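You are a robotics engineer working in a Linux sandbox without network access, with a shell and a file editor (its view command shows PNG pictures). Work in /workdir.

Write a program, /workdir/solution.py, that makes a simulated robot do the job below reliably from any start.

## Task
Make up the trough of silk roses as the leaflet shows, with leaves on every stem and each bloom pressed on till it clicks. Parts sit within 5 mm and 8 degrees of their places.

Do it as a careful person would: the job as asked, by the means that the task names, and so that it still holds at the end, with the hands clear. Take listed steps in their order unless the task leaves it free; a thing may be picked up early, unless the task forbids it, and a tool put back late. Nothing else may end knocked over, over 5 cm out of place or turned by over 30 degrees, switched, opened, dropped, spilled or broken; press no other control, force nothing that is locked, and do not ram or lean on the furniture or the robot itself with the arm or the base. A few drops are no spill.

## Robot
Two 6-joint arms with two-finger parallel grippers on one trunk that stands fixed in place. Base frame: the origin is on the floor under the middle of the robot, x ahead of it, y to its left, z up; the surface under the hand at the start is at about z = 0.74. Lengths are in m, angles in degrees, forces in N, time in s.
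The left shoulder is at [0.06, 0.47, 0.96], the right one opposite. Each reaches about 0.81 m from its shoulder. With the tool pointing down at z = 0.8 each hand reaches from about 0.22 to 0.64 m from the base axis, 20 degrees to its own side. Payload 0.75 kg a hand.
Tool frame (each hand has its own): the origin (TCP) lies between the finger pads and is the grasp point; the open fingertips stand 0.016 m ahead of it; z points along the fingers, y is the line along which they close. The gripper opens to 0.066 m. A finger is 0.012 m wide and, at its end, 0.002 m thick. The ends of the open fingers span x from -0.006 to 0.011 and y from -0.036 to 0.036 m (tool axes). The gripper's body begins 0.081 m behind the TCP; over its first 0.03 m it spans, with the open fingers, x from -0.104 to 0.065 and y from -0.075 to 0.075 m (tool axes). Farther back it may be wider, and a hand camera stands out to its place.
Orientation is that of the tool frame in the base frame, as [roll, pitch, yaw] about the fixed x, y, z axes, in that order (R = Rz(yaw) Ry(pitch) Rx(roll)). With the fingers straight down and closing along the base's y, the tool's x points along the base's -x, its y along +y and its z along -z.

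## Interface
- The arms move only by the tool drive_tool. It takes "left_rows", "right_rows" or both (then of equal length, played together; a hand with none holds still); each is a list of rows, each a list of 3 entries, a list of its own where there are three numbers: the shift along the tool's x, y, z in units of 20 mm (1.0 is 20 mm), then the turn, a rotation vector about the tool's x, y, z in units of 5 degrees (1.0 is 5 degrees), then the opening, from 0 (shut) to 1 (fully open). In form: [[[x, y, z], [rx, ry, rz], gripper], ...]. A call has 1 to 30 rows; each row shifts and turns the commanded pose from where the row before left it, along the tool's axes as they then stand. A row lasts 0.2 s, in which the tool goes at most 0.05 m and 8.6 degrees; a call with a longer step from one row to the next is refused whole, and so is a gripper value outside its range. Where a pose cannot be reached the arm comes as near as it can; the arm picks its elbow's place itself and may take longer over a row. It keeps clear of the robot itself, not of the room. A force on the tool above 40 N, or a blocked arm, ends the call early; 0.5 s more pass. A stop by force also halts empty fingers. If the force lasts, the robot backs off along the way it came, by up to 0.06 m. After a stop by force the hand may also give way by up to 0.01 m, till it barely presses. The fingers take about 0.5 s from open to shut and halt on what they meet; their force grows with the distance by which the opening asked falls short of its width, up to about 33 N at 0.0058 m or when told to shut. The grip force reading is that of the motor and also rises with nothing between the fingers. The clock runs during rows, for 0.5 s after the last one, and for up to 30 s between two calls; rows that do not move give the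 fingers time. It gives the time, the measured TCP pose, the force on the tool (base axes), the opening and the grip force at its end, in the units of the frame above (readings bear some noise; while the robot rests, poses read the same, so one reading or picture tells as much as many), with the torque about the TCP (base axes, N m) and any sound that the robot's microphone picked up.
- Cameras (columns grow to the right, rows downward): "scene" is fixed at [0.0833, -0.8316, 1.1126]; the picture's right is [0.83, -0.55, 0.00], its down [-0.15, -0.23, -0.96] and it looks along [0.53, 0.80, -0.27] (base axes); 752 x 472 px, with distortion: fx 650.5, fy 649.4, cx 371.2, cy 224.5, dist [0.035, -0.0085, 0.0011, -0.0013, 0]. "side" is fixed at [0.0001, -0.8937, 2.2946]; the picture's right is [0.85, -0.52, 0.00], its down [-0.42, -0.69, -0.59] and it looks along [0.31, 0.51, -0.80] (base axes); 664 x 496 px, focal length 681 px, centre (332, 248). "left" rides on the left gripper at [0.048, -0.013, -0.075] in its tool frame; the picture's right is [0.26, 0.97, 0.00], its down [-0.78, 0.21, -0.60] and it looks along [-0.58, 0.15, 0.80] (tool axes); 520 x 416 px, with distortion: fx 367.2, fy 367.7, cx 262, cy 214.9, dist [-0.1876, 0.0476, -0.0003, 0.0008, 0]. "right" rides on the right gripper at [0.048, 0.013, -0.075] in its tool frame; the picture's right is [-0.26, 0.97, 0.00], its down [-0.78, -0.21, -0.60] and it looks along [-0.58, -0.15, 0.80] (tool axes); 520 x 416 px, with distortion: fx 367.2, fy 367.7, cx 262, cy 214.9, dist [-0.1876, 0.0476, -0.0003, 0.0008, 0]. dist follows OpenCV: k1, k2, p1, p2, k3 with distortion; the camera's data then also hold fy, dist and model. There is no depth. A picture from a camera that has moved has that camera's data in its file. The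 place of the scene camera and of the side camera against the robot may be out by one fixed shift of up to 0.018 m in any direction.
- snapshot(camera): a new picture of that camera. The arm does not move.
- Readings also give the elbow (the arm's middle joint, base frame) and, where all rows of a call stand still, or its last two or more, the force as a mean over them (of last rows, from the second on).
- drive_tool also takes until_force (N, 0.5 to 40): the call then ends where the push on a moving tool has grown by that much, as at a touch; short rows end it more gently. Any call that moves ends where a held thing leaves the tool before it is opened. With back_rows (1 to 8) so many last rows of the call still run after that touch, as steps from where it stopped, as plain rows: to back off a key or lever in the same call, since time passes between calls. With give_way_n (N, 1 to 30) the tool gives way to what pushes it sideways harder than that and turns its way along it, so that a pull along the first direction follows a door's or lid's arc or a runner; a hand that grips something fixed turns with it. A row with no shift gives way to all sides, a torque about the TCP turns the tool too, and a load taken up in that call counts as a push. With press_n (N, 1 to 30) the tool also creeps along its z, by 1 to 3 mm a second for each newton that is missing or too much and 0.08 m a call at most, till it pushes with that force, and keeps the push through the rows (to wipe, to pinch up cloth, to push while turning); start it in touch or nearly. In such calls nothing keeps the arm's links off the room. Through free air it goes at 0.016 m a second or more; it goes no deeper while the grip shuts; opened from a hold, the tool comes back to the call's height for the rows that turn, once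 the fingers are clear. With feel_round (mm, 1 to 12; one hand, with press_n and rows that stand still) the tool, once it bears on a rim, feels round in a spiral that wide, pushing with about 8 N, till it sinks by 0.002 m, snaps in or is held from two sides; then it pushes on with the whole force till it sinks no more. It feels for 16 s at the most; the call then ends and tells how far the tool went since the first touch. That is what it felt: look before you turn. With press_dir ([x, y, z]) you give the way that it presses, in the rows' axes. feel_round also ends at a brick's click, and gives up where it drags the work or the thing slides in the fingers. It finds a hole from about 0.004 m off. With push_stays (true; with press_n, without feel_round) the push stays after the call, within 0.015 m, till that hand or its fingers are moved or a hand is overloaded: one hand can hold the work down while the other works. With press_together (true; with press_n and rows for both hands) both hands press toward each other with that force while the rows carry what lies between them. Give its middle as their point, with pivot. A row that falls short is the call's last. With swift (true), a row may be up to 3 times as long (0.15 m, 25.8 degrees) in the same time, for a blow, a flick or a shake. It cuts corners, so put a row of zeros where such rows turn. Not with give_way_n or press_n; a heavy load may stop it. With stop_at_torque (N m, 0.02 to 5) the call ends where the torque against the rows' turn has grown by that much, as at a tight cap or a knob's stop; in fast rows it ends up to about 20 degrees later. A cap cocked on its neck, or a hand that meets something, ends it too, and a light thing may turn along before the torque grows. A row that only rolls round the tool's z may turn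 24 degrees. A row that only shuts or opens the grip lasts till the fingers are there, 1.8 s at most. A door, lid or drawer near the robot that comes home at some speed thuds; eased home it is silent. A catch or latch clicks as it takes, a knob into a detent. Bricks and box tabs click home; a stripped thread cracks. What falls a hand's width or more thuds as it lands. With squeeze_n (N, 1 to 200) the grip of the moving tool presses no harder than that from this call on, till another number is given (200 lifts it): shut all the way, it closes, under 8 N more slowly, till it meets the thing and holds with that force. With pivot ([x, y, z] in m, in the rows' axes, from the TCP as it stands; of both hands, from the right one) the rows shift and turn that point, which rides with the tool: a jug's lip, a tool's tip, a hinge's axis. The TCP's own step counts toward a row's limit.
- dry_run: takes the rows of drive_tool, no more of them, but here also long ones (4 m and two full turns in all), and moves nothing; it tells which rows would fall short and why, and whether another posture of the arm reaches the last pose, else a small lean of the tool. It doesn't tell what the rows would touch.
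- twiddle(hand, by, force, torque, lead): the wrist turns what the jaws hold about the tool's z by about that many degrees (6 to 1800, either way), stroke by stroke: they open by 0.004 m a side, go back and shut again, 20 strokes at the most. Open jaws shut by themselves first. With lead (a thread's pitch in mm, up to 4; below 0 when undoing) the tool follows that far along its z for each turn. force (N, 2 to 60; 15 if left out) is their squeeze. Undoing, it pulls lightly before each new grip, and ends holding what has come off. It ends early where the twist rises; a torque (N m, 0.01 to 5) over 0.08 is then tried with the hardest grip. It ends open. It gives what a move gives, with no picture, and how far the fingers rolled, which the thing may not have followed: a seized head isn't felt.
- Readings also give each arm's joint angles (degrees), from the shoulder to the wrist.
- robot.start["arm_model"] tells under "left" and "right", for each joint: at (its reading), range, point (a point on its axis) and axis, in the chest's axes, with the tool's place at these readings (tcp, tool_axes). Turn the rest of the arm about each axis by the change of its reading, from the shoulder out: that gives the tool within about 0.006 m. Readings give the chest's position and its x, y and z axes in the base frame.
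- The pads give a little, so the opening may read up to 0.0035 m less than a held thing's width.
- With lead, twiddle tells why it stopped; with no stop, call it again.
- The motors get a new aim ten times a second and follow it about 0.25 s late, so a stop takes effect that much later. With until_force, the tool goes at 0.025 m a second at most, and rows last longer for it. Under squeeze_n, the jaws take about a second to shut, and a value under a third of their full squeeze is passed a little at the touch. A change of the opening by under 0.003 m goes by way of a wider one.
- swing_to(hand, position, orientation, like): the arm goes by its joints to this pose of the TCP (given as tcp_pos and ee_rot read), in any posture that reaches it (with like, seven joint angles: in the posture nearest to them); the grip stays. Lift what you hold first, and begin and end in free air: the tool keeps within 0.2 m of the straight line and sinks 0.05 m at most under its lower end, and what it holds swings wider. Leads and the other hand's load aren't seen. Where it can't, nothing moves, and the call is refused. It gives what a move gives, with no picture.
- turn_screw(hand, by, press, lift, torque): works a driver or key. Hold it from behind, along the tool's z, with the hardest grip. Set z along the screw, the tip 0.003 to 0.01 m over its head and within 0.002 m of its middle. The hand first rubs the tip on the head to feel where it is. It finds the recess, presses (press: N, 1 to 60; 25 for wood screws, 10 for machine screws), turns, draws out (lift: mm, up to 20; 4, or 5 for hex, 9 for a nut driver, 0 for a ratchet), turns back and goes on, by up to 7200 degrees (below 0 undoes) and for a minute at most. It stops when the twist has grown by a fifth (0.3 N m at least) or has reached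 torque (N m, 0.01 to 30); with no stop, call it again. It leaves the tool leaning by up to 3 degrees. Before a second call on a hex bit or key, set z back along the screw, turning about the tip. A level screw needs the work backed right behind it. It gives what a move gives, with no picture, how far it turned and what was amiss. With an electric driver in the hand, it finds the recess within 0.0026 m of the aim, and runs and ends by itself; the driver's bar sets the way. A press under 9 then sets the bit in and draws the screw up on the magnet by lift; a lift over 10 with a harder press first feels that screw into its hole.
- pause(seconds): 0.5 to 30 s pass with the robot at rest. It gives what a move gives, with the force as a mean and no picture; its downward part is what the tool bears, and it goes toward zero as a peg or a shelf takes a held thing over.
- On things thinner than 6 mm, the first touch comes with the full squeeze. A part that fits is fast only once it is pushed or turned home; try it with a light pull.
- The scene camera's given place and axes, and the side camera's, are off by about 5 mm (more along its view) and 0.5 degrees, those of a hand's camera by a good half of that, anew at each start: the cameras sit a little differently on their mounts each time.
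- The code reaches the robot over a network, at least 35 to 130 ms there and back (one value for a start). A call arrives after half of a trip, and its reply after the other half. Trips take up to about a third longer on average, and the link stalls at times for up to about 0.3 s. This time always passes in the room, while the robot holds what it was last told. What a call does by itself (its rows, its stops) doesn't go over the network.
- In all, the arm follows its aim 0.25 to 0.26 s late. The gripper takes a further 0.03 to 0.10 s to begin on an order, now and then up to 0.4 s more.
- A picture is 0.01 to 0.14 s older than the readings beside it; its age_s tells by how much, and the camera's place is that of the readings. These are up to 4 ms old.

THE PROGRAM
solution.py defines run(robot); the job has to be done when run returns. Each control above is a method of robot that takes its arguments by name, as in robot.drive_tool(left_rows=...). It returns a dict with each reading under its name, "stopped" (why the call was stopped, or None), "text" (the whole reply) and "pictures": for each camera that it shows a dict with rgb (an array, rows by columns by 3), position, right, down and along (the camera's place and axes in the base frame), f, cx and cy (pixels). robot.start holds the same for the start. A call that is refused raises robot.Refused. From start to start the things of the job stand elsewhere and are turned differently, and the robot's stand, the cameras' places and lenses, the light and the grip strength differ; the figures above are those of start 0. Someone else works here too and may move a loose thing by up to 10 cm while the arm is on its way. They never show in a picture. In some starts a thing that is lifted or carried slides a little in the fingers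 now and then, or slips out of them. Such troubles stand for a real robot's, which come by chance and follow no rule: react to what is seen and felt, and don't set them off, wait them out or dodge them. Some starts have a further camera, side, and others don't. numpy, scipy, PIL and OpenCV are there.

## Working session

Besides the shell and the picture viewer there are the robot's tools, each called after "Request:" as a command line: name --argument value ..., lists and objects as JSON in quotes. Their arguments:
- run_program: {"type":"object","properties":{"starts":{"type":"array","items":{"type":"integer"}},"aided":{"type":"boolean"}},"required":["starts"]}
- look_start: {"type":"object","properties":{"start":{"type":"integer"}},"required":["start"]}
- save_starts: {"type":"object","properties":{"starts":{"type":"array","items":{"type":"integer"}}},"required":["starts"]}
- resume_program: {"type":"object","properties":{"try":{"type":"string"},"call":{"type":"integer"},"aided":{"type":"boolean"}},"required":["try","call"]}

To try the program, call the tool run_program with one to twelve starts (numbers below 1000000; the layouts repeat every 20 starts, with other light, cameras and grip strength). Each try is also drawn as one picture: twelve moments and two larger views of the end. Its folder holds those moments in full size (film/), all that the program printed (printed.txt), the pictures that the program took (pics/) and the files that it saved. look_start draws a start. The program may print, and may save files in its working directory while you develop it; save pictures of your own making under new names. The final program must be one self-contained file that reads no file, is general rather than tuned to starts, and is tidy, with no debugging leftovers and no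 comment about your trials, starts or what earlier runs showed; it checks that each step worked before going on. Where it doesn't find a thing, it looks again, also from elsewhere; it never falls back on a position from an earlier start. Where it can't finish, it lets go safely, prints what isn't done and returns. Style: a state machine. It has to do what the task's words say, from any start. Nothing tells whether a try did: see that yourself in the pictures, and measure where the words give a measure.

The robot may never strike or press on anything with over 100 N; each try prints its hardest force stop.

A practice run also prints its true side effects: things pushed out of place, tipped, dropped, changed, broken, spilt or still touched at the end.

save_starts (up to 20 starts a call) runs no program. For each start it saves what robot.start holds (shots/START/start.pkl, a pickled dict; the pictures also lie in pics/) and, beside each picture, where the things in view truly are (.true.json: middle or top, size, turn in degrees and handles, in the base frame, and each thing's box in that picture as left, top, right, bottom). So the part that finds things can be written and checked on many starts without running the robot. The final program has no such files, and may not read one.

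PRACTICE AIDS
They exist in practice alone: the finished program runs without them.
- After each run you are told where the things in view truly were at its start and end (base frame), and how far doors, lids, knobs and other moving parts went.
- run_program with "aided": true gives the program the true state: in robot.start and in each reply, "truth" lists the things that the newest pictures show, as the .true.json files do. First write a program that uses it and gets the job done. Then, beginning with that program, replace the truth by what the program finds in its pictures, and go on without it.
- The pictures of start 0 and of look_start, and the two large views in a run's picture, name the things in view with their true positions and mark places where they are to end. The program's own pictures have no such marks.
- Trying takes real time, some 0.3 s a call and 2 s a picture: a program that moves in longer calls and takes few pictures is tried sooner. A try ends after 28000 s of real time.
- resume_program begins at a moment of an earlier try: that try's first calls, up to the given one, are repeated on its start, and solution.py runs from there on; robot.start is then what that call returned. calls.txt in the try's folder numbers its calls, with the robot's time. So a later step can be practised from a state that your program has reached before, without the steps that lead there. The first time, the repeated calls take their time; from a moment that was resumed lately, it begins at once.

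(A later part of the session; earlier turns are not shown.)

```bash
cd /workdir; cat src/j_job.py
```

```text
# ---------------------------------------------------------------- the job

TABLE = 0.74
# Joint angles (degrees) from which a hand's camera surveys the table from above, and from the side.
HIGH_LOOKS = [[49, -5, 115, 13, 37, 8], [6, -42, 145, 39, 60, 16], [46, 21, 74, -17, 74, 135], [-2, 26, 70, 20, 107, -2],
              [70, 18, 80, -14, 102, 26], [42, 28, 62, 4, 94, -26], [32, 33, 56, -9, 109, -58], [15, 43, 36, -3, 106, -120],
              [26, 36, 49, 12, 86, -99], [25, 36, 44, 25, 84, -118], [-3, -15, 125, 32, 48, -135], [22, -28, 133, -25, 55, -35]]
LOW_LOOKS = [[32, 5, 119, 10, 28, -15], [42, 2, 124, -46, 46, 86], [19, -10, 138, 0, 22, 0], [2, -3, 131, 45, 34, -70],
             [-12, -4, 130, 42, 32, -62], [6, -14, 138, -8, 16, 12]]
# The leaflet's steps after the holder: each kind from the ends of the row to its middle.
SORTS = {"stem": ("short", "medium", "long"), "whorl": ("leaf",) * 3, "bloom": ("cream", "red", "pink")}
STEPS = [(kind, sorts[min(slot, 5 - slot)], slot) for kind, sorts in SORTS.items() for slot in (0, 5, 1, 4, 2, 3)]
# When all roses are made they are inspected in rounds, and set upright where a bloom is so far from its place.
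INSPECTION, LEANING = sorted(STEPS[-6:], key=lambda step: step[2]), (0.003, 0.0037, 0.004, 0.0045)
# Heights over the seat at which a part is lined up, and depths at which it is checked on its way home.
LINE_UP = {"stem": HOVER, "whorl": 0.016, "bloom": 0.014}
STAGES = {"stem": (0.009, 0.025, 0.04), "whorl": (0.008, 0.02, 0.041), "bloom": (0.007, 0.012, 0.015, 0.018, 0.021, 0.024, 0.027)}
# Offsets (ahead, aside) with which one try after the other aims.
NUDGES = 0.0015 * np.array([[0, 0], [-0.5, 0], [-1, 1], [1, 0], [-2, 0], [0, -1], [0, 1.5], [2, 0], [-1, -1.5]])
PATIENCE = 6    # troubles in one step


class Job:
    """The state machine: each state is a method that gives the name of the next."""

    def __init__(self, robot):
        self.rig = Rig(robot)
        self.scene = Scene(TABLE + 0.01)
        self.planner = Planner(self.rig, self.scene)
        self.steps, self.rounds, self.leaning, self.touched = list(STEPS), list(LEANING), np.inf, True
        self.bias = np.zeros(3)
        self.part = self.plan = self.holds = self.spin = None
        self.views = []
        self.calibrated = self.seated = False
        self.tries = self.troubles = 0

    def work(self, state="survey"):
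        while state:
            given_up = self.troubles > PATIENCE and state in ("survey", "search", "choose", "verify")
            state = self.step("finish" if given_up else state)

    def step(self, state):
        try:
            return getattr(self, state)()
        except (Trouble, self.rig.robot.Refused) as trouble:
            print(f"{state}: {trouble}")
            self.troubles += 1
            return "recover" if self.troubles <= PATIENCE + 2 else "report" if state == "finish" else "finish"

    def both_views(self):
        return [self.rig.look(hand) for hand in HANDS]

    def nudge(self):
        return NUDGES[self.tries % len(NUDGES)]

    # ---- finding things

    def looks(self, postures):
        """Postures to look from; after each trouble they lie a little elsewhere."""
        return (np.array(postures) + [4 * np.sin(2.0 * self.troubles), 0, 0, 0, 0, 10 * np.sin(self.troubles)]) * DEG

    def survey(self):
        rig, views = self.rig, []
        for hand in HANDS:
            rig.anchor(hand)
        for postures in zip(self.looks(HIGH_LOOKS + LOW_LOOKS), self.looks(HIGH_LOOKS[6:] + HIGH_LOOKS[:6] + LOW_LOOKS)):
            rig.play({hand: rig.sweep(hand, q) for hand, q in zip(HANDS, postures)})
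            views += self.both_views()
        landmarks = Landmarks(rig.arms, self.scene.board)
        if not landmarks.calibrate(views):
            raise Trouble("the cameras' sightings don't agree")
        self.scene.board, self.calibrated = landmarks.board, True
        return self.take_stock(views)

    def search(self):
        views = []
        for hand in HANDS:
            for q in self.looks(HIGH_LOOKS + LOW_LOOKS):
                if (way := self.planner.route(hand, q)) is not None:
                    self.rig.follow(hand, way)
                    views.append(self.rig.look(hand))
            self.planner.travel(hand, [REST])
        return self.take_stock(views)

    def take_stock(self, views):
        scene = self.scene
        for view in views:
            view.place()
        loose = find_parts(views, scene.board)
        if self.seated or (scene.trough is not None and self.holder_seated(views)):
            loose = [part for part in loose if cdist([part.base[:2]], scene.holes[:, :2]).min() > 0.04]
        else:
            scene.trough = find_trough(views, scene.board)
            scene.holes = find_holder(views, scene.board + HOLDER_HEIGHT)
        scene.parts = [part for part in scene.parts if part.slot is not None] + loose
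        scene.note_stands()
        if scene.trough is None or scene.holes is None:
            raise Trouble("the trough or the holder isn't found")
        return "choose" if self.seated else "grip_holder"

    # ---- the holder

    def holder_poses(self, holes, height=0.0):
        return {hand: raised(on_row(hold, holes), height) for hand, hold in self.holds.items()}

    def carry(self, holes, height, speed, free=True):
        self.rig.move(speed, free, **{hand: [pose] for hand, pose in self.holder_poses(holes, height).items()})

    def held_holes(self):
        """Where the holes of the carried holder are by the hands' poses."""
        ends = [self.rig.arms[hand].pose()[0] - self.holds[hand][0][2] * UP for hand in HANDS]
        offsets = [self.holds[hand][0][0] for hand in HANDS]
        return row_of_holes(ends[0] + (ends[1] - ends[0]) * offsets[0] / (offsets[0] - offsets[1]), ends[0] - ends[1])

    def holding_holder(self):
        return all(arm.grip == 0 and 0.034 < arm.width < 0.045 for arm in self.rig.arms.values())

    def holder_seated(self, views):
        holes, count = adjust_row(views, self.scene.trough, [0.002, 0.002, 0.002])
        if count >= 4 and np.abs(holes - self.scene.trough).max() < 0.004:
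            self.scene.holes, self.seated = holes, True
            self.tries = self.troubles = 0
        return self.seated

    def grip_holder(self):
        rig, scene = self.rig, self.scene
        self.holds = {}
        for hand in HANDS:
            choice = self.planner.holder_grip(hand)
            rig.arms[hand].grip = HOLDER_OPENING / OPEN
            self.planner.travel(hand, choice.postures)
            self.holds[hand] = choice.what
        scene.holes, count = adjust_row(self.both_views(), scene.holes, [0.005, 0.005, 0.0003])
        if count < 4:
            raise Trouble("the holder isn't where it was")
        self.carry(scene.holes, 0.025, 0.015)
        rig.settle(0.001, **self.holder_poses(scene.holes))
        rig.open(squeeze=30, left=0, right=0)
        if not self.holding_holder():
            raise Trouble("the hands missed the holder")
        self.carry(scene.holes, 0.078, 0.012, free=False)
        return "seat_holder"

    def seat_holder(self):
        rig, scene = self.rig, self.scene
        self.carry(scene.trough, 0.056, 0.02)
        expected = self.held_holes()
        seen, count = adjust_row(self.both_views(), expected, [0.0005, 0.002, 0.002])
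        goal = scene.trough + expected - seen + np.r_[self.nudge(), 0]
        rig.settle(0.0006, **self.holder_poses(goal, 0.043))
        for height in (0.028, 0.001):
            self.carry(goal, height, 0.005, free=False)
            if (self.held_holes() - goal)[:, 2].max() > height + 0.005:
                self.tries += 1
                raise Trouble("the holder catches on the trough")
        rig.open(left=HOLDER_OPENING, right=HOLDER_OPENING)
        self.carry(goal, 0.07, 0.015, free=False)
        scene.holes, self.holds = goal, None
        if not self.holder_seated(self.both_views()):
            raise Trouble("the holder isn't seen in its place")
        return "choose"

    # ---- fetching stems, whorls and blooms

    def choose(self):
        if not self.steps and self.touched and self.rounds:
            self.steps, self.leaning, self.touched = list(INSPECTION), self.rounds.pop(0), False
        if not self.steps:
            return "finish"
        kind, sort, slot = self.steps[0]
        self.views = []
        if self.scene.fitted(kind, slot):
            return "verify"
        parts = [part for part in self.scene.parts if (part.kind, part.sort, part.slot) == (kind, sort, None)]
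        if not parts:
            raise Trouble(f"no {sort} {kind} is found")
        self.plan = self.planner.fetch(parts, slot)
        if self.plan.postures is None:
            raise Trouble(f"no {sort} {kind} can be reached")
        return "pick"

    def spot(self, part, view):
        """Make sure that a part is still in its place, and find that place finely."""
        if part.kind == "whorl":
            hubs = find_rings(view, "bore", part.base[2] + WHORL_HEIGHT, part.base, 0.01)
            if hubs:
                part.base = hubs[0] - WHORL_HEIGHT * UP
            return bool(hubs)
        petals = view.sample(part.base + part.shape[None, :, :3] * [0.5, 0.5, 1])[0]
        return stand_up(part, [view]) > 0 or petal_colour(np.median(petals, 0)) == part.sort

    def grasp(self, part, hand, grip, dip, spin):
        """Bring the fingers to a part from a little way back, and shut them on it."""
        arm, pose = self.rig.arms[hand], tool_for(hold_of(part, grip, dip), *part.line(), spin)
        self.rig.move(0.012, **{hand: [backed(pose, 0.025)]})
        self.rig.settle(0.0008, **{hand: pose})
        self.rig.open(squeeze=grip.squeeze, **{hand: 0})
        if not grip.widths[0] < arm.width < grip.widths[1]:
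            raise Trouble(f"the {hand} hand missed the {part}")
        part.change_hands(arm, grip)
        part.base[1] = part.axis[1] = 0
        self.part = part

    def holding(self):
        part = self.part
        return part is not None and part.grip.widths[0] < part.arm.width < part.grip.widths[1]

    def check_hold(self):
        if not self.holding():
            raise Trouble(f"the {self.part} has slipped")

    def pick(self):
        part, hand, grip, dip, spin, passing = self.plan.what
        arm = self.rig.arms[hand]
        arm.grip = grip.opening / OPEN
        self.planner.travel(hand, self.plan.postures)
        if not self.spot(part, self.rig.look(hand)):
            raise Trouble(f"the {part} isn't where it was")
        self.grasp(part, hand, grip, dip, spin)
        self.rig.move(0.012, False, **{hand: [raised(arm.pose(), 0.05)]})
        self.check_hold()
        self.rig.sounds.clear()
        return "hand_over" if passing else "approach"

    def gauge(self, views):
        """Measure how the part lies in the fingers; more widely where it may have slid in them."""
        part, slid = self.part, self.tries > 0
        if part.grip == PETALS and len(views) > 1:
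            slid |= locate_calyx(part, views) > 0.004
        if part.kind == "stem":
            pivot, passes = part.grip.height % part.length, [(0.012, 0.25, 0.1)] * slid + [(0.006, 0.08, 0.04)]
        else:
            pivot, passes = 0.005, [(0.005, 0.25, 0.06), (0.003, 0.08, 0.03)] if slid else [(0.005, 0.08, 0.015)]
        for reach, lean, tilt in passes if part.kind != "whorl" else ():
            if seen := [sight for view in views for sight in sight_part(view, part, part.rod, reach, lean, "base")]:
                adjust_part(part, seen, pivot, [0.002, part.grip.play, 0.002], [tilt, tilt if part.grip == PETALS else 0.005, tilt])

    def hand_over(self):
        rig, planner, part = self.rig, self.planner, self.part
        giver, taker, grip, given = part.arm.hand, OTHER[part.arm.hand], GRIPS[part.kind][2], part.grip
        meeting = planner.meeting(part, self.steps[0][2])
        planner.travel(giver, meeting.postures)
        dip, spin, postures = meeting.what
        planner.travel(taker, planner.outlook(taker, part.line()[0] + grip.height / 2 * UP, 5, [-spin]).postures)
        self.gauge(self.both_views())
        rig.arms[taker].grip = grip.opening / OPEN
        planner.travel(taker, postures)
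        self.gauge([rig.look(taker)])
        self.grasp(part, taker, grip, dip, spin)
        rig.open(**{giver: given.opening})
        rig.move(0.015, False, **{giver: [backed(rig.arms[giver].pose(), 0.07)]})
        self.check_hold()
        return "approach"

    # ---- fitting them

    def seat_pose(self, depth, nudge=(0, 0)):
        """The tool's pose that has the held part so deep in its seat."""
        kind, _, slot = self.steps[0]
        axis = UP if kind == "stem" else self.scene.fitted("stem", slot).axis
        place = self.scene.mouth(kind, slot) - depth * axis + rot(UP * self.spin * DEG)[:, :2] @ nudge
        return tool_for((self.part.base, self.part.axis), place, axis, self.spin)

    def watch(self, bearings):
        """Bring a free hand's camera to where it sees the work from another side than some bearings; gives the hand."""
        (kind, _, slot), part = self.steps[0], self.part
        target, elevation, hands, room = self.scene.holes[slot] + 0.012 * UP, 26, HANDS, []
        if stem := self.scene.fitted("stem", slot):
            target, elevation = stem.base + (stem.length - 0.008) * stem.axis, 10
        if part is not None:
            home, hands = self.seat_pose(TRAVEL[kind]), [OTHER[part.arm.hand]]
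            room = [part.arm.balls(part.arm.solve(*pose)[0], part.grip.opening) for pose in (home, backed(home))]
        outlooks = {hand: self.planner.outlook(hand, target, elevation, bearings, slot, room) for hand in hands}
        hand = min(hands, key=lambda h: outlooks[h].cost)
        self.rig.arms[hand].grip = 1.0
        self.planner.travel(hand, outlooks[hand].postures)
        return hand

    def rose_seen(self):
        """Measure the stem at work in the views taken; true if two show its top, and one its newest part on it."""
        scene, (kind, _, slot) = self.scene, self.steps[0]
        stem, newest = scene.fitted("stem", slot), scene.fitted(kind, slot)
        count = sight_rose(stem, scene.trough[slot], self.views, scene.fitted("bloom", slot) is not None)
        scene.thread(slot)
        return count > 1 and (newest in (None, stem)
                              or any(sight_part(view, newest, newest.rod, 0.003, 0.03) for view in self.views))

    def measure_rose(self):
        """Look from more sides until the rose is seen well."""
        hole = self.scene.holes[self.steps[0][2]]
        while not self.rose_seen():
            if len(self.views) > 4:
                return False
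            self.views.append(self.rig.look(self.watch([bearing(hole - view.p) for view in self.views])))
        return True

    def approach(self):
        part, (kind, _, slot) = self.part, self.steps[0]
        choice = self.planner.fit(part.arm.hand, kind, slot, part.grip, (part.base, part.axis))
        self.planner.travel(part.arm.hand, choice.postures)
        self.spin = choice.what
        self.watch([self.spin])
        return "align"

    def align(self):
        scene, hand, (kind, _, slot) = self.scene, self.part.arm.hand, self.steps[0]
        self.rig.move(SLOW, False, **{hand: [self.seat_pose(-LINE_UP[kind])]})
        self.check_hold()
        self.views = self.both_views()
        if kind == "stem":
            scene.holes, seen = adjust_row(self.views, scene.holes, [0.0007, 0.0007, 0.0003])
        else:
            seen = self.measure_rose()
        if not seen:
            raise Trouble(f"the seat of the {self.part} isn't seen")
        self.gauge(self.views)
        self.rig.settle(0.0005, self.part.base, **{hand: self.seat_pose(-0.004, self.nudge())})
        return "press"

    def press(self):
        rig, part, (kind, _, slot) = self.rig, self.part, self.steps[0]
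        for depth in STAGES[kind]:
            pose = self.seat_pose(depth, self.nudge())
            if depth == STAGES[kind][0]:
                rig.inch(0.0035, False, part.base, **{part.arm.hand: pose})
            else:
                rig.move(0.0035, False, **{part.arm.hand: [pose]})
            if self.clicked():
                return "release"
            sunk = (self.scene.mouth(kind, slot) - part.line()[0])[2]
            if not 0.7 * min(depth, TRAVEL[kind]) - 0.0025 < sunk < TRAVEL[kind] + 0.004:
                break
        else:
            if kind != "bloom":
                return "release"
        self.tries += 1
        if self.tries % 4 == 0:
            raise Trouble(f"the {part} won't go home")
        return "align"

    def clicked(self):
        return self.part.kind == "bloom" and self.rig.heard("snap", "click")

    def release(self):
        rig, scene, part, slot = self.rig, self.scene, self.part, self.steps[0][2]
        arm = part.arm
        upright = np.r_[(scene.plumb(slot) + self.bias)[:2], part.line()[0][2]]
        rig.settle(0.0005, **{arm.hand: tool_for((part.base, part.axis), upright, UP, self.spin)})
        rig.open(**{arm.hand: part.grip.opening})
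        part.change_hands(None)
        part.slot, self.part, self.spin = slot, None, None
        rig.move(0.012, False, **{arm.hand: [backed(arm.pose())]})
        if self.leaning < np.inf:
            rig.open(**{arm.hand: OPEN})
        self.views = self.both_views()
        return "verify"

    def verify(self):
        scene, (kind, _, slot) = self.scene, self.steps[0]
        part = scene.fitted(kind, slot)
        if not self.measure_rose():
            if self.troubles and kind != "bloom":
                scene.parts.remove(part)
            raise Trouble(f"the {part} isn't seen in its place")
        if kind == "bloom" and np.linalg.norm(scene.lean(slot)) > self.leaning and self.tries < PATIENCE:
            return "straighten"
        self.steps.pop(0)
        self.tries = self.troubles = 0
        self.bias = np.zeros(3)
        return "choose"

    def straighten(self):
        """Take a leaning rose lightly by its calyx. It tips a little as it is let go, so later tries aim against that."""
        scene, slot, dip = self.scene, self.steps[0][2], GENTLE.dips[0]
        bloom = scene.fitted("bloom", slot)
        if self.tries:
            self.bias = np.clip(self.bias - 0.3 * scene.lean(slot), -0.0015, 0.0015)
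        self.tries, self.touched = self.tries + 1, True
        choices = {hand: self.planner.pick(hand, bloom, GENTLE, dip) for hand in HANDS}
        hand = min(HANDS, key=lambda h: choices[h].cost)
        self.rig.arms[hand].grip = GENTLE.opening / OPEN
        self.planner.travel(hand, choices[hand].postures)
        self.spin = choices[hand].what
        aside = heading(self.spin + 90)
        bloom.put(bloom.base + aside * ((scene.plumb(slot) - bloom.base) @ aside), UP)
        self.grasp(bloom, hand, GENTLE, dip, self.spin)
        return "release"

    # ---- troubles and the end

    def recover(self):
        """Draw back from whatever went wrong, and take the step up again from what the hands still hold."""
        rig, part = self.rig, self.part
        for hand in HANDS:
            with suppress(rig.robot.Refused):
                rig.anchor(hand)
        if not self.calibrated:
            return "survey"
        if self.holds and self.holding_holder():
            self.carry(self.held_holes(), self.scene.trough[0, 2] + 0.056 - self.held_holes()[0, 2], SLOW, free=False)
            return "seat_holder" if self.troubles % 3 and self.troubles <= PATIENCE else "put_back"
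        if part is not None and (part.slot is not None or self.clicked()):
            return "release"
        if part is not None and not self.holding():
            self.scene.parts.remove(part)
            part = self.part = None
        if part is not None and self.spin is not None:
            rig.move(SLOW, False, **{part.arm.hand: [self.seat_pose(-HOVER)]})
        self.spin = self.holds = None
        self.clear_hands()
        if part is None:
            return "search" if self.steps and not self.scene.fitted(self.steps[0][0], self.steps[0][2]) else "choose"
        if self.troubles > PATIENCE or (part.kind == "whorl" and self.troubles % 2 == 0):
            return "put_down"
        return "hand_over" if self.plan.what[-1] and part.arm.hand == self.plan.what[1] else "approach"

    def put_back(self):
        """Set the holder down where it came from."""
        self.carry(self.scene.holes, 0.078, SLOW, free=False)
        self.carry(self.scene.holes, 0, SLOW, free=False)
        self.holds = None
        self.clear_hands()
        return "search"

    def put_down(self):
        """Lay the held part on the board, from where it can be taken with a fresh grip."""
        hand, choice = self.part.arm.hand, self.planner.parking(self.part)
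        self.planner.travel(hand, choice.postures)
        self.rig.move(SLOW, False, **{hand: [choice.what]})
        self.part.change_hands(None)
        self.part, self.tries = None, 0
        self.clear_hands()
        return "search"

    def clear_hands(self):
        """Take the empty hands out of the work."""
        rig = self.rig
        empty = [hand for hand in HANDS if not self.planner.load(rig.arms[hand])]
        shut = {hand: min(rig.arms[hand].width + 0.02, OPEN) for hand in empty if rig.arms[hand].grip == 0}
        if shut:
            rig.open(**shut)
        for hand in empty:
            if self.planner.room(hand) < 0.012:
                rig.move(0.012, False, **{hand: [backed(rig.arms[hand].pose())]})
        for hand in empty:
            self.planner.travel(hand, [REST])
        rig.open(**dict.fromkeys(empty, OPEN))

    def finish(self):
        if self.part is not None:
            self.part.change_hands(None)
        self.part = None
        self.clear_hands()
        return "report"

    def report(self):
        missing = [f"{sort} {kind} in place {slot + 1}" for kind, sort, slot in STEPS if not self.scene.fitted(kind, slot)]
        missing = missing or [f"check of rose {slot + 1}" for _, _, slot in self.steps]
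        missing = missing or [f"rose {slot + 1} upright" for slot in range(6) if np.linalg.norm(self.scene.lean(slot)) > 0.005]
        print("Not done: " + ", ".join(["holder in the trough"] * (not self.seated) + missing) if missing else "Done.")


def run(robot):
    Job(robot).work()
```

```bash
cd /workdir; cat dev/devbase.py dev/lib.py dev/d12.py dev/st.py; cat dev/x4.py; df -h /workdir | tail -1
```

```text
# ================= development wrapper (not part of the final program)
import pickle, time, os, traceback, io
np.set_printoptions(precision=4, suppress=True, linewidth=200)
_LOG=open('log.txt','w')
def say(*a): _print(*a,file=_LOG,flush=True)
_print=print
def print(*a): say('PRINT',*a)
def mm(v): return (np.asarray(v)*1e3).round(1)
def which():
    return int(os.getcwd().split('start')[-1].split('_')[0])
class Spy:
    """Wraps the robot: counts calls, keeps the last truth."""
    def __init__(s,robot):
        s.r=robot; s.start=robot.start; s.n=0; s.truth={}; s.t=0; s.Refused=robot.Refused; s.t0=time.time()
    def __getattr__(s,name):
        def f(**kw):
            try: r=getattr(s.r,name)(**kw)
            finally: s.n+=1
            if name!='snapshot':
                s.t=r.get('t',s.t)
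                ex=[l for l in r['text'].split('\n') if l and not any(l.startswith(k) for k in('t:','left_','right_','chest','left joints allow','right joints allow'))]
                if r['stopped'] or (ex and name!='dry_run'): say('   call',s.n,name,'t',r.get('t'),'|',r['stopped'],'|',ex)
            s.truth=r.get('truth') or s.truth
            return r
        return f
_KEEP=('Job','Rig','Arm','Part','Scene','Planner','Grip','Choice','View')
class _P(pickle.Pickler):
    def persistent_id(s,o):
        if isinstance(o,Spy): return 'robot'
        if isinstance(o,type) and o.__name__ in _KEEP: return o.__name__
    def reducer_override(s,o):
        if type(o).__name__ in _KEEP:
            if isinstance(o,tuple): return (type(o),tuple(o))
            return (object.__new__,(type(o),),o.__dict__)
        return NotImplemented
class _U(pickle.Unpickler):
    def persistent_load(s,k): return s.robot if k=='robot' else globals()[k]
def load_job(f,robot=None):
    u=_U(open(f,'rb')); u.robot=robot; return u.load()
def things(job):
    T=job.rig.robot.truth; return T.get('things',[]) if isinstance(T,dict) else T
def truth_of(job,part):
    b,a=part.line(); c=b+a*part.length/2
    L=[t for t in things(job) if part.kind in t['name'].split()[-1]]
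    if not L: return ''
    t=min(L,key=lambda t:np.linalg.norm(t['centre']-c)); d=t['centre']-c
    return f"true-est {mm(d)} tilt {t['tilt']}/{angle_between(a,UP):.1f}" if np.linalg.norm(d)<.04 else 'no truth'
_look=Rig.look; _state=['']
def look(rig,hand):
    v=_look(rig,hand); v.call=rig.robot.n
    pickle.dump(dict(hand=hand,png=cv2.imencode('.jpg',v.rgb[:,:,::-1].astype(np.uint8),[1,98,cv2.IMWRITE_JPEG_SAMPLING_FACTOR,cv2.IMWRITE_JPEG_SAMPLING_FACTOR_444])[1] if JPEG else None,rgb=None if JPEG else v.rgb.astype(np.uint8),K=v.K,dist=v.dist,q=v.q,p=v.p,R=v.R,width=v.width,qs={h:a.q for h,a in rig.arms.items()},widths={h:a.width for h,a in rig.arms.items()},truth=rig.robot.truth,call=rig.robot.n),open(f'v_{rig.robot.n:04d}_{_state[0]}_{hand}.pkl','wb')); return v
Rig.look=look; JPEG=True
def align_frame(job):
    """aided runs: turn and shift the calibrated frame on to the true one so that truth can be compared"""
    S=job.scene
    if S.trough is None or S.holes is None: return
    P0=np.array([[.46,.01+(k-2.5)*.06,.8043] for k in range(6)]+[[.47,y,.749] for y in(.405,.33,.255)]+[[.44,y,.749] for y in(-.235,-.31,-.385)])
    P=np.vstack([S.holes]+[p.base for p in S.parts if p.kind=='whorl']); d=np.linalg.norm(P[None]-P0[:,None],axis=2); ok=d.min(1)<.015; P=P[d.argmin(1)][ok]; P0=P0[ok]; a=P-P.mean(0); b=P0-P0.mean(0)
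    yaw=np.arctan2((a[:,0]*b[:,1]-a[:,1]*b[:,0]).sum(),(a[:,:2]*b[:,:2]).sum()); G=rot(UP*yaw); t=P0.mean(0)-G@P.mean(0)
    say('frame',round(yaw/DEG,2),mm(t))
    for arm in job.rig.arms.values():
        p=G@arm.pose()[0]+t; arm.error[0]+=yaw*arm.axes[0][2]; arm.error[FOOT_SHIFT]+=p-arm.pose()[0]
    S.board+=t[2]; S.trough=S.trough@G.T+t; S.stands[:,:3]=S.stands[:,:3]@G.T+t
    if S.holes is not None: S.holes=S.holes@G.T+t
    for p in S.parts: p.base=G@p.base+t
_step=Job.step; STOP=lambda job,state: False
def step(job,state):
    R=job.rig.robot; _state[0]=state
    keep,job.views=job.views,[]
    with open(f's_{R.n:04d}_{state}.pkl','wb') as f: _P(f).dump(job)
    job.views=keep
    if STOP(job,state): return None
    c0=time.process_time(); n0=R.n; st=job.steps[0] if job.steps and job.seated else ''
    nxt=_step(job,state); info=''
    if state=='survey':
        align_frame(job); S=job.scene; info=f'board {S.board:.4f} trough {mm(S.trough[[0,5],:2].ravel()) if S.trough is not None else None} '+' '.join(f'{p.sort}({p.base[0]*1e3:.0f},{p.base[1]*1e3:.0f})' for p in S.parts)
    elif state=='choose' and nxt=='pick': w=job.plan.what; info=f'{st} cost {job.plan.cost:.1f} from {w[0].base[:2].round(3)} {w[1]} dip {w[3]} spin {w[4]:.0f} pass {w[5]} q {(job.plan.postures[0]/DEG).round()}'
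    elif state=='seat_holder': info=f'{mm((job.scene.holes-job.scene.trough)[[0,5]].ravel())}'
    elif state=='approach' and nxt=='align': info=f'spin {job.spin:.0f} '+' '.join(str((a.q/DEG).round()) for a in job.rig.arms.values())
    elif state=='verify' and job.scene.fitted(st[0],st[2]):
        p=job.scene.fitted('stem',st[2]); info=f'{st[0]} {st[2]} views {len(job.views)} top off {mm(p.base+p.length*p.axis-job.scene.trough[st[2]]-(p.length-HOLE_DEPTH)*UP)} foot {mm(p.base+.02*p.axis-job.scene.trough[st[2]])[:2]} bias {mm(job.bias)[:2]} {truth_of(job,p)} | {truth_of(job,job.scene.fitted(st[0],st[2])) if st[0]!="stem" else ""}'
    elif job.part is not None and job.part.arm is not None:
        p=job.part; g=p.grip; dip=np.arctan2(-p.axis[2],-p.axis[0])/DEG
        info=f'w {p.arm.width} hold {mm(p.base+g.height%p.length*p.axis-g.point)} dip {dip:.1f} '+(truth_of(job,p) if state=='align' else '')
        if state=='align': info+=f' views {len(job.views)}'
        if state=='press': info+=f' depth {mm((job.scene.mouth(st[0],st[2])-p.line()[0]))}'
    say(f'{n0} {state}->{nxt} t={R.t:.0f} cpu {time.process_time()-c0:.1f} {info}')
    return nxt
Job.step=step
RESUME=None
def run(robot):
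    try:
        spy=Spy(robot)
        if RESUME:
            f=RESUME() if callable(RESUME) else RESUME; job=load_job(f,spy); n,state=os.path.basename(f)[2:-4].split('_',1); spy.n=int(n); job.rig.take(robot.start); job.work(state)
        else: job=Job(spy); job.work()
        _print('left',len(job.steps),'t',spy.t,*([mm(job.scene.lean(k))[:2] for k in range(6)] if not job.steps else [])); say('LEAN',*([mm(job.scene.lean(k))[:2] for k in range(6)] if not job.steps else [])); say('END left',len(job.steps),'t',spy.t,'wall',round(time.time()-spy.t0))
    except Exception: say(traceback.format_exc()); _print('EXC',traceback.format_exc()[-100:])
import glob,pickle,time,sys,os
os.makedirs('/workdir/tmp/off',exist_ok=True); _cwd=os.getcwd(); os.chdir('/workdir/tmp/off')
_src=''.join(open(f).read() for f in sorted(glob.glob('/workdir/src/[a-y]_*.py')))+open('/workdir/dev/devbase.py').read()
open('/workdir/tmp/_core.py','w').write(_src); sys.path.insert(0,'/workdir/tmp')
import _core
from _core import *
print=_core._print; os.chdir(_cwd)
np.set_printoptions(precision=4,suppress=True,linewidth=200)
def start(st): return pickle.load(open(f'/workdir/shots/{st}/start.pkl','rb'))
def loadv(f,job=None):
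    d=pickle.load(open(f,'rb')); v=View.__new__(View)
    v.rgb=(d['rgb'] if d.get('rgb') is not None else cv2.imdecode(d['png'],1)[:,:,::-1]).astype(np.float32); v.K,v.dist,v.q,v.p,v.R,v.width=d['K'],d['dist'],d['q'],d['p'],d['R'],d['width']; v.d=d; v.hand=d['hand']; v.name=os.path.basename(f)[2:-4]
    if job: v.arm=job.rig.arms[v.hand]; v.place()
    return v
def rundir(r): return r if r[0]=='/' else '/workdir/runs/'+r.replace('.','_start')
def state_at(run,n):
    """the last saved state at or before call n"""
    fs=[f for f in sorted(glob.glob(rundir(run)+'/s_*.pkl'),key=lambda f:(os.path.basename(f)[:6],os.path.getmtime(f))) if int(os.path.basename(f)[2:6])<=n]
    return load_job(fs[-1])
def views(run,lo,hi,job=None):
    return [loadv(f,job) for f in sorted(glob.glob(rundir(run)+'/v_*.pkl')) if lo<=int(os.path.basename(f)[2:6])<=hi]
def loadrun(run,mark='cal'):
    S=pickle.load(open(f'{run}/state_{mark}.pkl','rb')); arms={h:Arm(S['start'],h) for h in HANDS}
    for h in HANDS: arms[h].error=S['arms'][h]['error']
    V={}
    for f in sorted(glob.glob(f'{run}/v_*.pkl')):
        v=loadv(f); v.arm=arms[v.hand]; v.place(); V[os.path.basename(f)[2:-4]]=v
    return arms,V
def bgr(v,gamma=1): return (255*(v.rgb[:,:,::-1]/255)**gamma).astype(np.uint8).copy()
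def sheet(ims,cols,out='/workdir/tmp/a.png',scale=1):
    ims=[cv2.resize(i,None,fx=scale,fy=scale,interpolation=cv2.INTER_CUBIC if scale>1 else cv2.INTER_AREA) if scale!=1 else i for i in ims]
    H=max(i.shape[0] for i in ims);W=max(i.shape[1] for i in ims); M=np.zeros((H*((len(ims)+cols-1)//cols),W*cols,3),np.uint8)
    for k,i in enumerate(ims): M[k//cols*H:k//cols*H+i.shape[0],k%cols*W:k%cols*W+i.shape[1]]=i if i.ndim==3 else i[...,None]
    cv2.imwrite(out,M)
def label(im,t): cv2.putText(im,t,(3,13),0,.45,(0,255,255),1); return im
from lib import *
ims=[]
for r,n in [x.split(':') for x in sys.argv[1:]]:
    n=int(n); job=state_at(r,n); kind,_,slot=job.steps[0]; stem=job.scene.fitted('stem',slot)
    for v in [v for v in views(r,n-9,n,job) if 'align' in v.name][-2:]:
        own=v.arm is job.part.arm; Z=2 if own else 5; im=cv2.resize(bgr(v,.55),None,fx=Z,fy=Z,interpolation=cv2.INTER_CUBIC)
        P=lambda x: tuple(int(round(c)) for c in (v.project(x)+.5)*Z-.5)
        p=job.part; arm=p.arm; q=arm.q; arm.q=v.d['qs'][arm.hand]; b,a=p.line(); tp,tR=arm.pose(); arm.q=q; F=upright_frame(a); side=unit(cross(a,v.p-b))
        for t in range(0,360,20): cv2.circle(im,P(b+.0056*F@heading(t)),1,(255,255,0),-1)
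        if not own:
            for z in np.arange(0,.03,.001): cv2.circle(im,P(b+z*a),1,(255,255,0),-1)
            for x in finger_points(arm.width).reshape(-1,3): cv2.circle(im,P(tp+tR@x),1,(0,0,255),-1)
        for z in np.arange(stem.length,.1,-.002):
            rr=.003 if z<stem.length-.0099 else .0018
            for s in(-1,1): cv2.circle(im,P(stem.base+z*stem.axis+s*rr*side),1,(0,255,255),-1)
        c=np.clip(np.array(P(b)),[200,170],np.array(im.shape[1::-1])-[200,170]); ims.append(label(im[c[1]-170:c[1]+170,c[0]-200:c[0]+200].copy(),r+' '+v.name))
sheet(ims,4)
"""press statistics from logs: st.py 022 023 ..."""
import sys,glob,re,collections
S=collections.defaultdict(list)
for r in sys.argv[1:]:
  for d in sorted(glob.glob(f'/workdir/runs/{r}_start*')):
    cur=None
    for l in open(d+'/log.txt'):
        m=re.search(r"choose->pick.*\('(\w+)', '(\w+)', (\d)\).* pass (\w+)",l)
        if m: cur=(m[1],m[4]=='True'); slot=m[3]; fails=[]
        m=re.search(r'^(\d+) press->(\w+) .*depth \[(.*)\]',l)
        if m and cur:
            if m[2]=='release': S[cur].append((d[-3:],slot,fails)); fails=[]
            else: fails.append(m[1]+':'+','.join(m[3].split()))
for k,v in S.items():
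    print(k,len(v),collections.Counter(len(f) for _,_,f in v))
    for s,slot,f in v:
        if f: print('   ',s,slot,*f)
RESUME='/workdir/runs/022_start117/s_0088_align.pkl'
def experiment(job):
    rig,scene,part=job.rig,job.scene,job.part; hand=part.arm.hand; arm=part.arm
    def rep(tag):
        b,a=part.line(); say(tag,'foot-hole',mm(b-scene.holes[0]),'axis',mm(a[:2]),'hold',mm(part.base),'q',(arm.q/DEG).round(1),truth_of(job,part))
    job.align(); rep('aligned')
    for d in (-.004,-.004,-.012,-.02,-.035,-.05,-.035,-.02,-.012,-.004):
        rig.settle(**{hand:job.seat_pose(d)}); V=job.both_views(); rep(f'at {d} before'); job.gauge(V); rep('      after')
        say('   holes',mm(adjust_row(V,scene.holes,[.0007,.0007,.0003])[0][0]-scene.holes[0]),[mm(adjust_row([v],scene.holes,[.0007,.0007,.0003])[0][0]-scene.holes[0]) for v in V])
    rig.settle(**{hand:job.seat_pose(-.004)})
    for d in (0,.003,.006,.009):
        rig.move(.0035,False,**{hand:[job.seat_pose(d)]}); V=job.both_views(); rep(f'press {d}')
Job.work=lambda job,state: experiment(job)
/dev/vda        252G  6.8G   75G   9% /
```

```bash
cd /workdir; python dev/st.py 024; grep -n "bloom" runs/024_start121/log.txt | head -5; sed -n '/pink/,$p' runs/024_start121/log.txt | tail -n +2 | grep -A45 "choose->pick.*pink" | head -70 | cut -c1-220
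```

```text
('stem', False) 48 Counter({0: 41, 1: 7})
    119 0 98:-2.6,2.9,0.8
    124 1 170:-2.6,1.9,1.
    129 1 172:-2.5,2.7,0.6
    129 3 276:-2.2,1.,0.
    134 0 99:-3.4,0.6,0.1
    134 2 255:-2.8,3.8,-0.2
    137 3 267:-2.9,2.4,0.8
('stem', True) 24 Counter({0: 24})
('whorl', False) 72 Counter({0: 70, 1: 2})
    127 3 435:-1.1,-0.7,-2.
    129 2 435:0.3,-1.4,0.8
('bloom', True) 36 Counter({0: 33, 7: 1, 3: 1, 4: 1})
    121 2 611:0.6,-0.5,-0.3 617:0.5,1.,-0.8 623:1.2,-0.1,-1. 630:-1.4,-0.1,-0.7 642:2.2,0.9,24.8 654:-0.1,2.3,-1.7 662:0.8,0.1,-2.1
    129 2 650:0.4,1.5,-0.4 657:1.5,0.6,-1.5 664:3.1,1.,8.2
    131 2 631:0.9,1.1,-0. 639:2.1,1.3,0.2 647:1.6,-2.,0.6 654:-1.9,0.9,16.5
('bloom', False) 36 Counter({0: 29, 1: 5, 8: 2})
    118 5 497:0.4,-0.1,15.1 507:1.9,-0.2,14.4 514:2.9,-2.1,15.1 525:-3.4,-3.5,-1.7 539:1.6,-0.3,15.3 551:-2.2,0.1,-1. 559:3.5,-1.9,14.1 569:-2.1,-5.3,18.3
    119 5 515:-2.9,-1.4,-2.
    128 5 494:-0.4,-0.4,-1.6 502:0.2,-1.2,14. 512:2.4,0.4,16.3 521:-4.4,-6.1,8.5 542:1.7,0.6,14.4 550:-1.6,-3.,16.3 564:-2.,-6.1,10.1 578:-5.5,-3.5,-0.5
    129 5 536:0.7,-0.4,-1.
    129 3 708:-0.8,-1.5,-0.3
    135 5 480:-2.7,-0.9,-1.3
    137 4 581:-2.2,-1.5,12.4
91:452 choose->pick t=840 cpu 1.7 ('bloom', 'cream', 0) cost 7.7 from [ 0.535 -0.312] right dip 50 spin 67 pass True q [   1.   27.  106.   57.   43. -105.]
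99:491 verify->choose t=912 cpu 0.0 bloom 0 views 2 top off [ 1.  -0.6 -0. ] foot [ 0.8 -0.4] bias [0. 0.] true-est [-0.8 -0.6 -0.8] tilt 1/0.1 | no truth
100:491 choose->pick t=912 cpu 1.0 ('bloom', 'cream', 5) cost 2.1 from [ 0.62  -0.235] right dip 66 spin 51 pass False q [ 18.  40.  73.  17.  46. -40.]
107:515 verify->choose t=958 cpu 0.0 bloom 5 views 2 top off [ 1.3  0.5 -0. ] foot [ 0.1 -0.4] bias [0. 0.] true-est [ 0.  -0.1 -0.8] tilt 2/0.7 | true-est [ 2.2 -0.7  1.2] tilt 2/0.7
108:515 choose->pick t=958 cpu 1.0 ('bloom', 'red', 1) cost 12.6 from [ 0.535 -0.388] right dip 50 spin 45 pass True q [  -5.   20.  119.   68.   31. -104.]
581 choose->pick t=1086 cpu 0.7 ('bloom', 'pink', 2) cost 10.8 from [ 0.62  -0.389] right dip 50 spin 36 pass True q [ -2.  30. 102.  58.  26. -83.]
581 pick->hand_over t=1102 cpu 0.2 w 0.0518 hold [0.4 0.  1.1] dip 50.0 
588 hand_over->approach t=1142 cpu 1.9 w 0.0102 hold [-0.6  0.   0.3] dip -12.5 
604 approach->align t=1152 cpu 0.7 spin 9 [ 55.  53.  60.  72. -74. -60.] [ 24.  27.  75.  51.  52. -73.]
606 align->press t=1158 cpu 0.2 w 0.0102 hold [-1.1 -0.2  0.9] dip -12.5 no truth views 2
611 press->align t=1160 cpu 0.0 w 0.0102 hold [-1.1 -0.2  0.9] dip -12.5  depth [ 0.6 -0.5 -0.3]
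612 align->press t=1165 cpu 0.1 w 0.0102 hold [-1.5 -0.3  1.1] dip -12.5 no truth views 2
617 press->align t=1168 cpu 0.0 w 0.0102 hold [-1.5 -0.3  1.1] dip -12.5  depth [ 0.5  1.  -0.8]
618 align->press t=1174 cpu 0.2 w 0.0102 hold [-2.  -0.5  1.5] dip -12.5 no truth views 2
623 press->align t=1176 cpu 0.0 w 0.0102 hold [-2.  -0.5  1.5] dip -12.5  depth [ 1.2 -0.1 -1. ]
624 align->press t=1183 cpu 0.2 w 0.0102 hold [-2.6 -0.6  1.6] dip -12.4 no truth views 2
PRINT press: the pink bloom won't go home
630 press->recover t=1185 cpu 0.0 w 0.0102 hold [-2.6 -0.6  1.6] dip -12.4  depth [-1.4 -0.1 -0.7]
631 recover->approach t=1194 cpu 0.1 w 0.0102 hold [-2.6 -0.6  1.6] dip -12.4 
636 approach->align t=1199 cpu 0.3 spin 9 [ 55.  53.  59.  72. -73. -61.] [ 24.  27.  76.  51.  52. -73.]
638 align->press t=1204 cpu 0.2 w 0.0102 hold [-2.8 -0.7  1.9] dip -12.4 no truth views 2
642 press->align t=1220 cpu 0.1 w 0.0102 hold [-2.8 -0.7  1.9] dip -12.4  depth [ 2.2  0.9 24.8]
649 align->press t=1227 cpu 0.2 w 0.0102 hold [-2.3 -0.5  1.2] dip -12.2 no truth views 2
654 press->align t=1229 cpu 0.0 w 0.0102 hold [-2.3 -0.5  1.2] dip -12.2  depth [-0.1  2.3 -1.7]
655 align->press t=1238 cpu 0.2 w 0.0102 hold [-2.5 -0.6  1.5] dip -12.8 no truth views 2
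662 press->align t=1240 cpu 0.0 w 0.0102 hold [-2.5 -0.6  1.5] dip -12.8  depth [ 0.8  0.1 -2.1]
663 align->press t=1248 cpu 0.2 w 0.0102 hold [-1.8 -0.3  0.8] dip -12.9 no truth views 2
   call 672 drive_tool t 1252.1 | None | ['heard: snap']
670 press->release t=1252 cpu 0.0 w 0.0102 hold [-1.8 -0.3  0.8] dip -12.9  depth [-2.5  0.3  8.3]
672 release->verify t=1259 cpu 0.1 
678 verify->choose t=1259 cpu 0.0 bloom 2 views 2 top off [-3. -0. -0.] foot [ 0.2 -0.3] bias [0. 0.] true-est [ 0.6  0.1 -0.8] tilt 1/1.0 | no truth
678 choose->pick t=1259 cpu 0.4 ('bloom', 'pink', 3) cost 1.8 from [ 0.536 -0.234] right dip 35 spin 12 pass False q [ 35.  25. 126.  41. -31. -21.]
678 pick->approach t=1280 cpu 0.3 w 0.0488 hold [-0.9  0.   0.4] dip 34.9 
689 approach->align t=1299 cpu 0.6 spin 61 [ 53.  32.  67. -25.  49.  49.] [ 34.  40.  48.  31.  44. -36.]
695 align->press t=1310 cpu 0.3 w 0.0488 hold [-2.1  0.9  0.9] dip 34.9 no truth views 3
   call 706 drive_tool t 1314.9 | None | ['heard: snap']
704 press->release t=1315 cpu 0.0 w 0.0488 hold [-2.1  0.9  0.9] dip 34.9  depth [-0.6  0.1  8. ]
706 release->verify t=1325 cpu 0.1 
714 verify->choose t=1325 cpu 0.0 bloom 3 views 2 top off [ 3.6 -3.5 -0.1] foot [-0.3 -1. ] bias [0. 0.] true-est [ 0.  -1.  -0.7] tilt 2/1.5 | no truth
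714 choose->verify t=1325 cpu 0.0 
714 verify->choose t=1333 cpu 0.5 bloom 0 views 2 top off [ 0.4  0.6 -0. ] foot [-0.5 -0.1] bias [0. 0.] true-est [-0.7 -0.3 -0.8] tilt 1/0.6 | no truth
718 choose->verify t=1333 cpu 0.0 
718 verify->straighten t=1338 cpu 0.3 bloom 1 views 2 top off [ 3.4 -4.2 -0.1] foot [-0.7 -0.8] bias [0. 0.] true-est [-0.8  0.1 -0.7] tilt 2/2.0 | true-est [-1.4 -0.7  1.3] tilt 2/2.0
722 straighten->release t=1360 cpu 2.8 w 0.0112 hold [-0.3  0.   0.4] dip -11.9 
729 release->verify t=1371 cpu 0.1 
738 verify->straighten t=1379 cpu 0.3 bloom 1 views 3 top off [ 3.7 -3.1 -0.1] foot [-0.2 -1.4] bias [0. 0.] true-est [-1.3 -0.  -0.7] tilt 2/1.6 | true-est [-2.7  0.1  1.3] tilt 2/1.6
742 straighten->release t=1394 cpu 0.3 w 0.0112 hold [0.8 0.  0.3] dip -12.1 
748 release->verify t=1402 cpu 0.1 
755 verify->straighten t=1410 cpu 0.3 bloom 1 views 3 top off [-1.8 -2.3 -0. ] foot [-1.  -1.1] bias [-1.2  1. ] true-est [-0.4  0.5 -0.8] tilt 1/0.6 | true-est [-1.9  0.3  1.2] tilt 1/0.6
759 straighten->release t=1425 cpu 0.3 w 0.0116 hold [ 0.9  0.  -0.6] dip -12.0 
765 release->verify t=1434 cpu 0.1 
772 verify->straighten t=1441 cpu 0.3 bloom 1 views 3 top off [-3.9  0.8 -0. ] foot [-1.  -0.3] bias [-0.6  1.5] true-est [-0.5 -0.3 -0.7] tilt 2/1.2 | true-est [-2.6 -0.   1.3] tilt 2/1.2
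776 straighten->release t=1460 cpu 0.4 w 0.0106 hold [0.4 0.  0.2] dip -12.1 
783 release->verify t=1471 cpu 0.1 
792 verify->straighten t=1479 cpu 0.4 bloom 1 views 3 top off [-3.8 -3.5 -0.1] foot [-0.8 -0.7] bias [0.6 1.2] true-est [-0.7 -0.2 -0.7] tilt 2/1.6 | true-est [-2.8  0.6  1.3] tilt 2/1.6
796 straighten->release t=1496 cpu 0.3 w 0.0109 hold [ 0.9  0.  -0.2] dip -12.2 
803 release->verify t=1506 cpu 0.1 
811 verify->straighten t=1514 cpu 0.3 bloom 1 views 3 top off [-1.2 -3.8 -0. ] foot [-0.3 -0.8] bias [1.5 1.5] true-est [-0.1 -0.  -0.7] tilt 1/1.2 | true-est [-2.5 -0.1  1.3] tilt 1/1.2
815 straighten->release t=1530 cpu 0.2 w 0.0112 hold [ 0.4  0.  -0.8] dip -12.1 
821 release->verify t=1538 cpu 0.1 
828 verify->choose t=1545 cpu 0.3 bloom 1 views 3 top off [ 5.4  2.5 -0.1] foot [ 0.1 -0.3] bias [0. 0.] true-est [-0.2 -0.  -0.7] tilt 2/2.3 | true-est [-2.5  0.1  1.4] tilt 2/2.3
832 choose->verify t=1545 cpu 0.0 
832 verify->straighten t=1552 cpu 0.3 bloom 2 views 2 top off [ 5.8  2.9 -0.1] foot [ 0.1 -0.7] bias [0. 0.] true-est [-0.3 -0.  -0.7] tilt 2/2.2 | no truth
836 straighten->release t=1575 cpu 0.5 w 0.0109 hold [-0.   0.  -0.1] dip -12.1 
844 release->verify t=1582 cpu 0.1 
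850 verify->choose t=1590 cpu 0.4 bloom 2 views 3 top off [ 1.3 -0.8 -0. ] foot [-0.5 -0.9] bias [0. 0.] true-est [-0.9 -0.3 -0.8] tilt 0/0.6 | no truth
854 choose->verify t=1590 cpu 0.0 
854 verify->straighten t=1598 cpu 0.5 bloom 3 views 2 top off [ 4.2 -6.2 -0.1] foot [ 0.5 -0.9] bias [0. 0.] true-est [ 0.3  0.1 -0.7] tilt 2/2.1 | no truth
858 straighten->release t=1620 cpu 2.2 w 0.0109 hold [-1.2  0.   0.3] dip -11.9 
866 release->verify t=1629 cpu 0.1 
874 verify->straighten t=1638 cpu 0.3 bloom 3 views 3 top off [ 6.5 -5.8 -0.2] foot [ 0.3 -1.2] bias [0. 0.] true-est [-0.6  0.1 -0.7] tilt 2/2.5 | no truth
878 straighten->release t=1654 cpu 0.7 w 0.0109 hold [-0.1  0.  -0.3] dip -11.9 
885 release->verify t=1663 cpu 0.1 
893 verify->choose t=1672 cpu 0.3 bloom 3 views 3 top off [-2.1 -0.6 -0. ] foot [-0.6 -0.4] bias [0. 0.] true-est [-0.3 -0.7 -0.8] tilt 1/0.5 | no truth
897 choose->verify t=1672 cpu 0.0 
```

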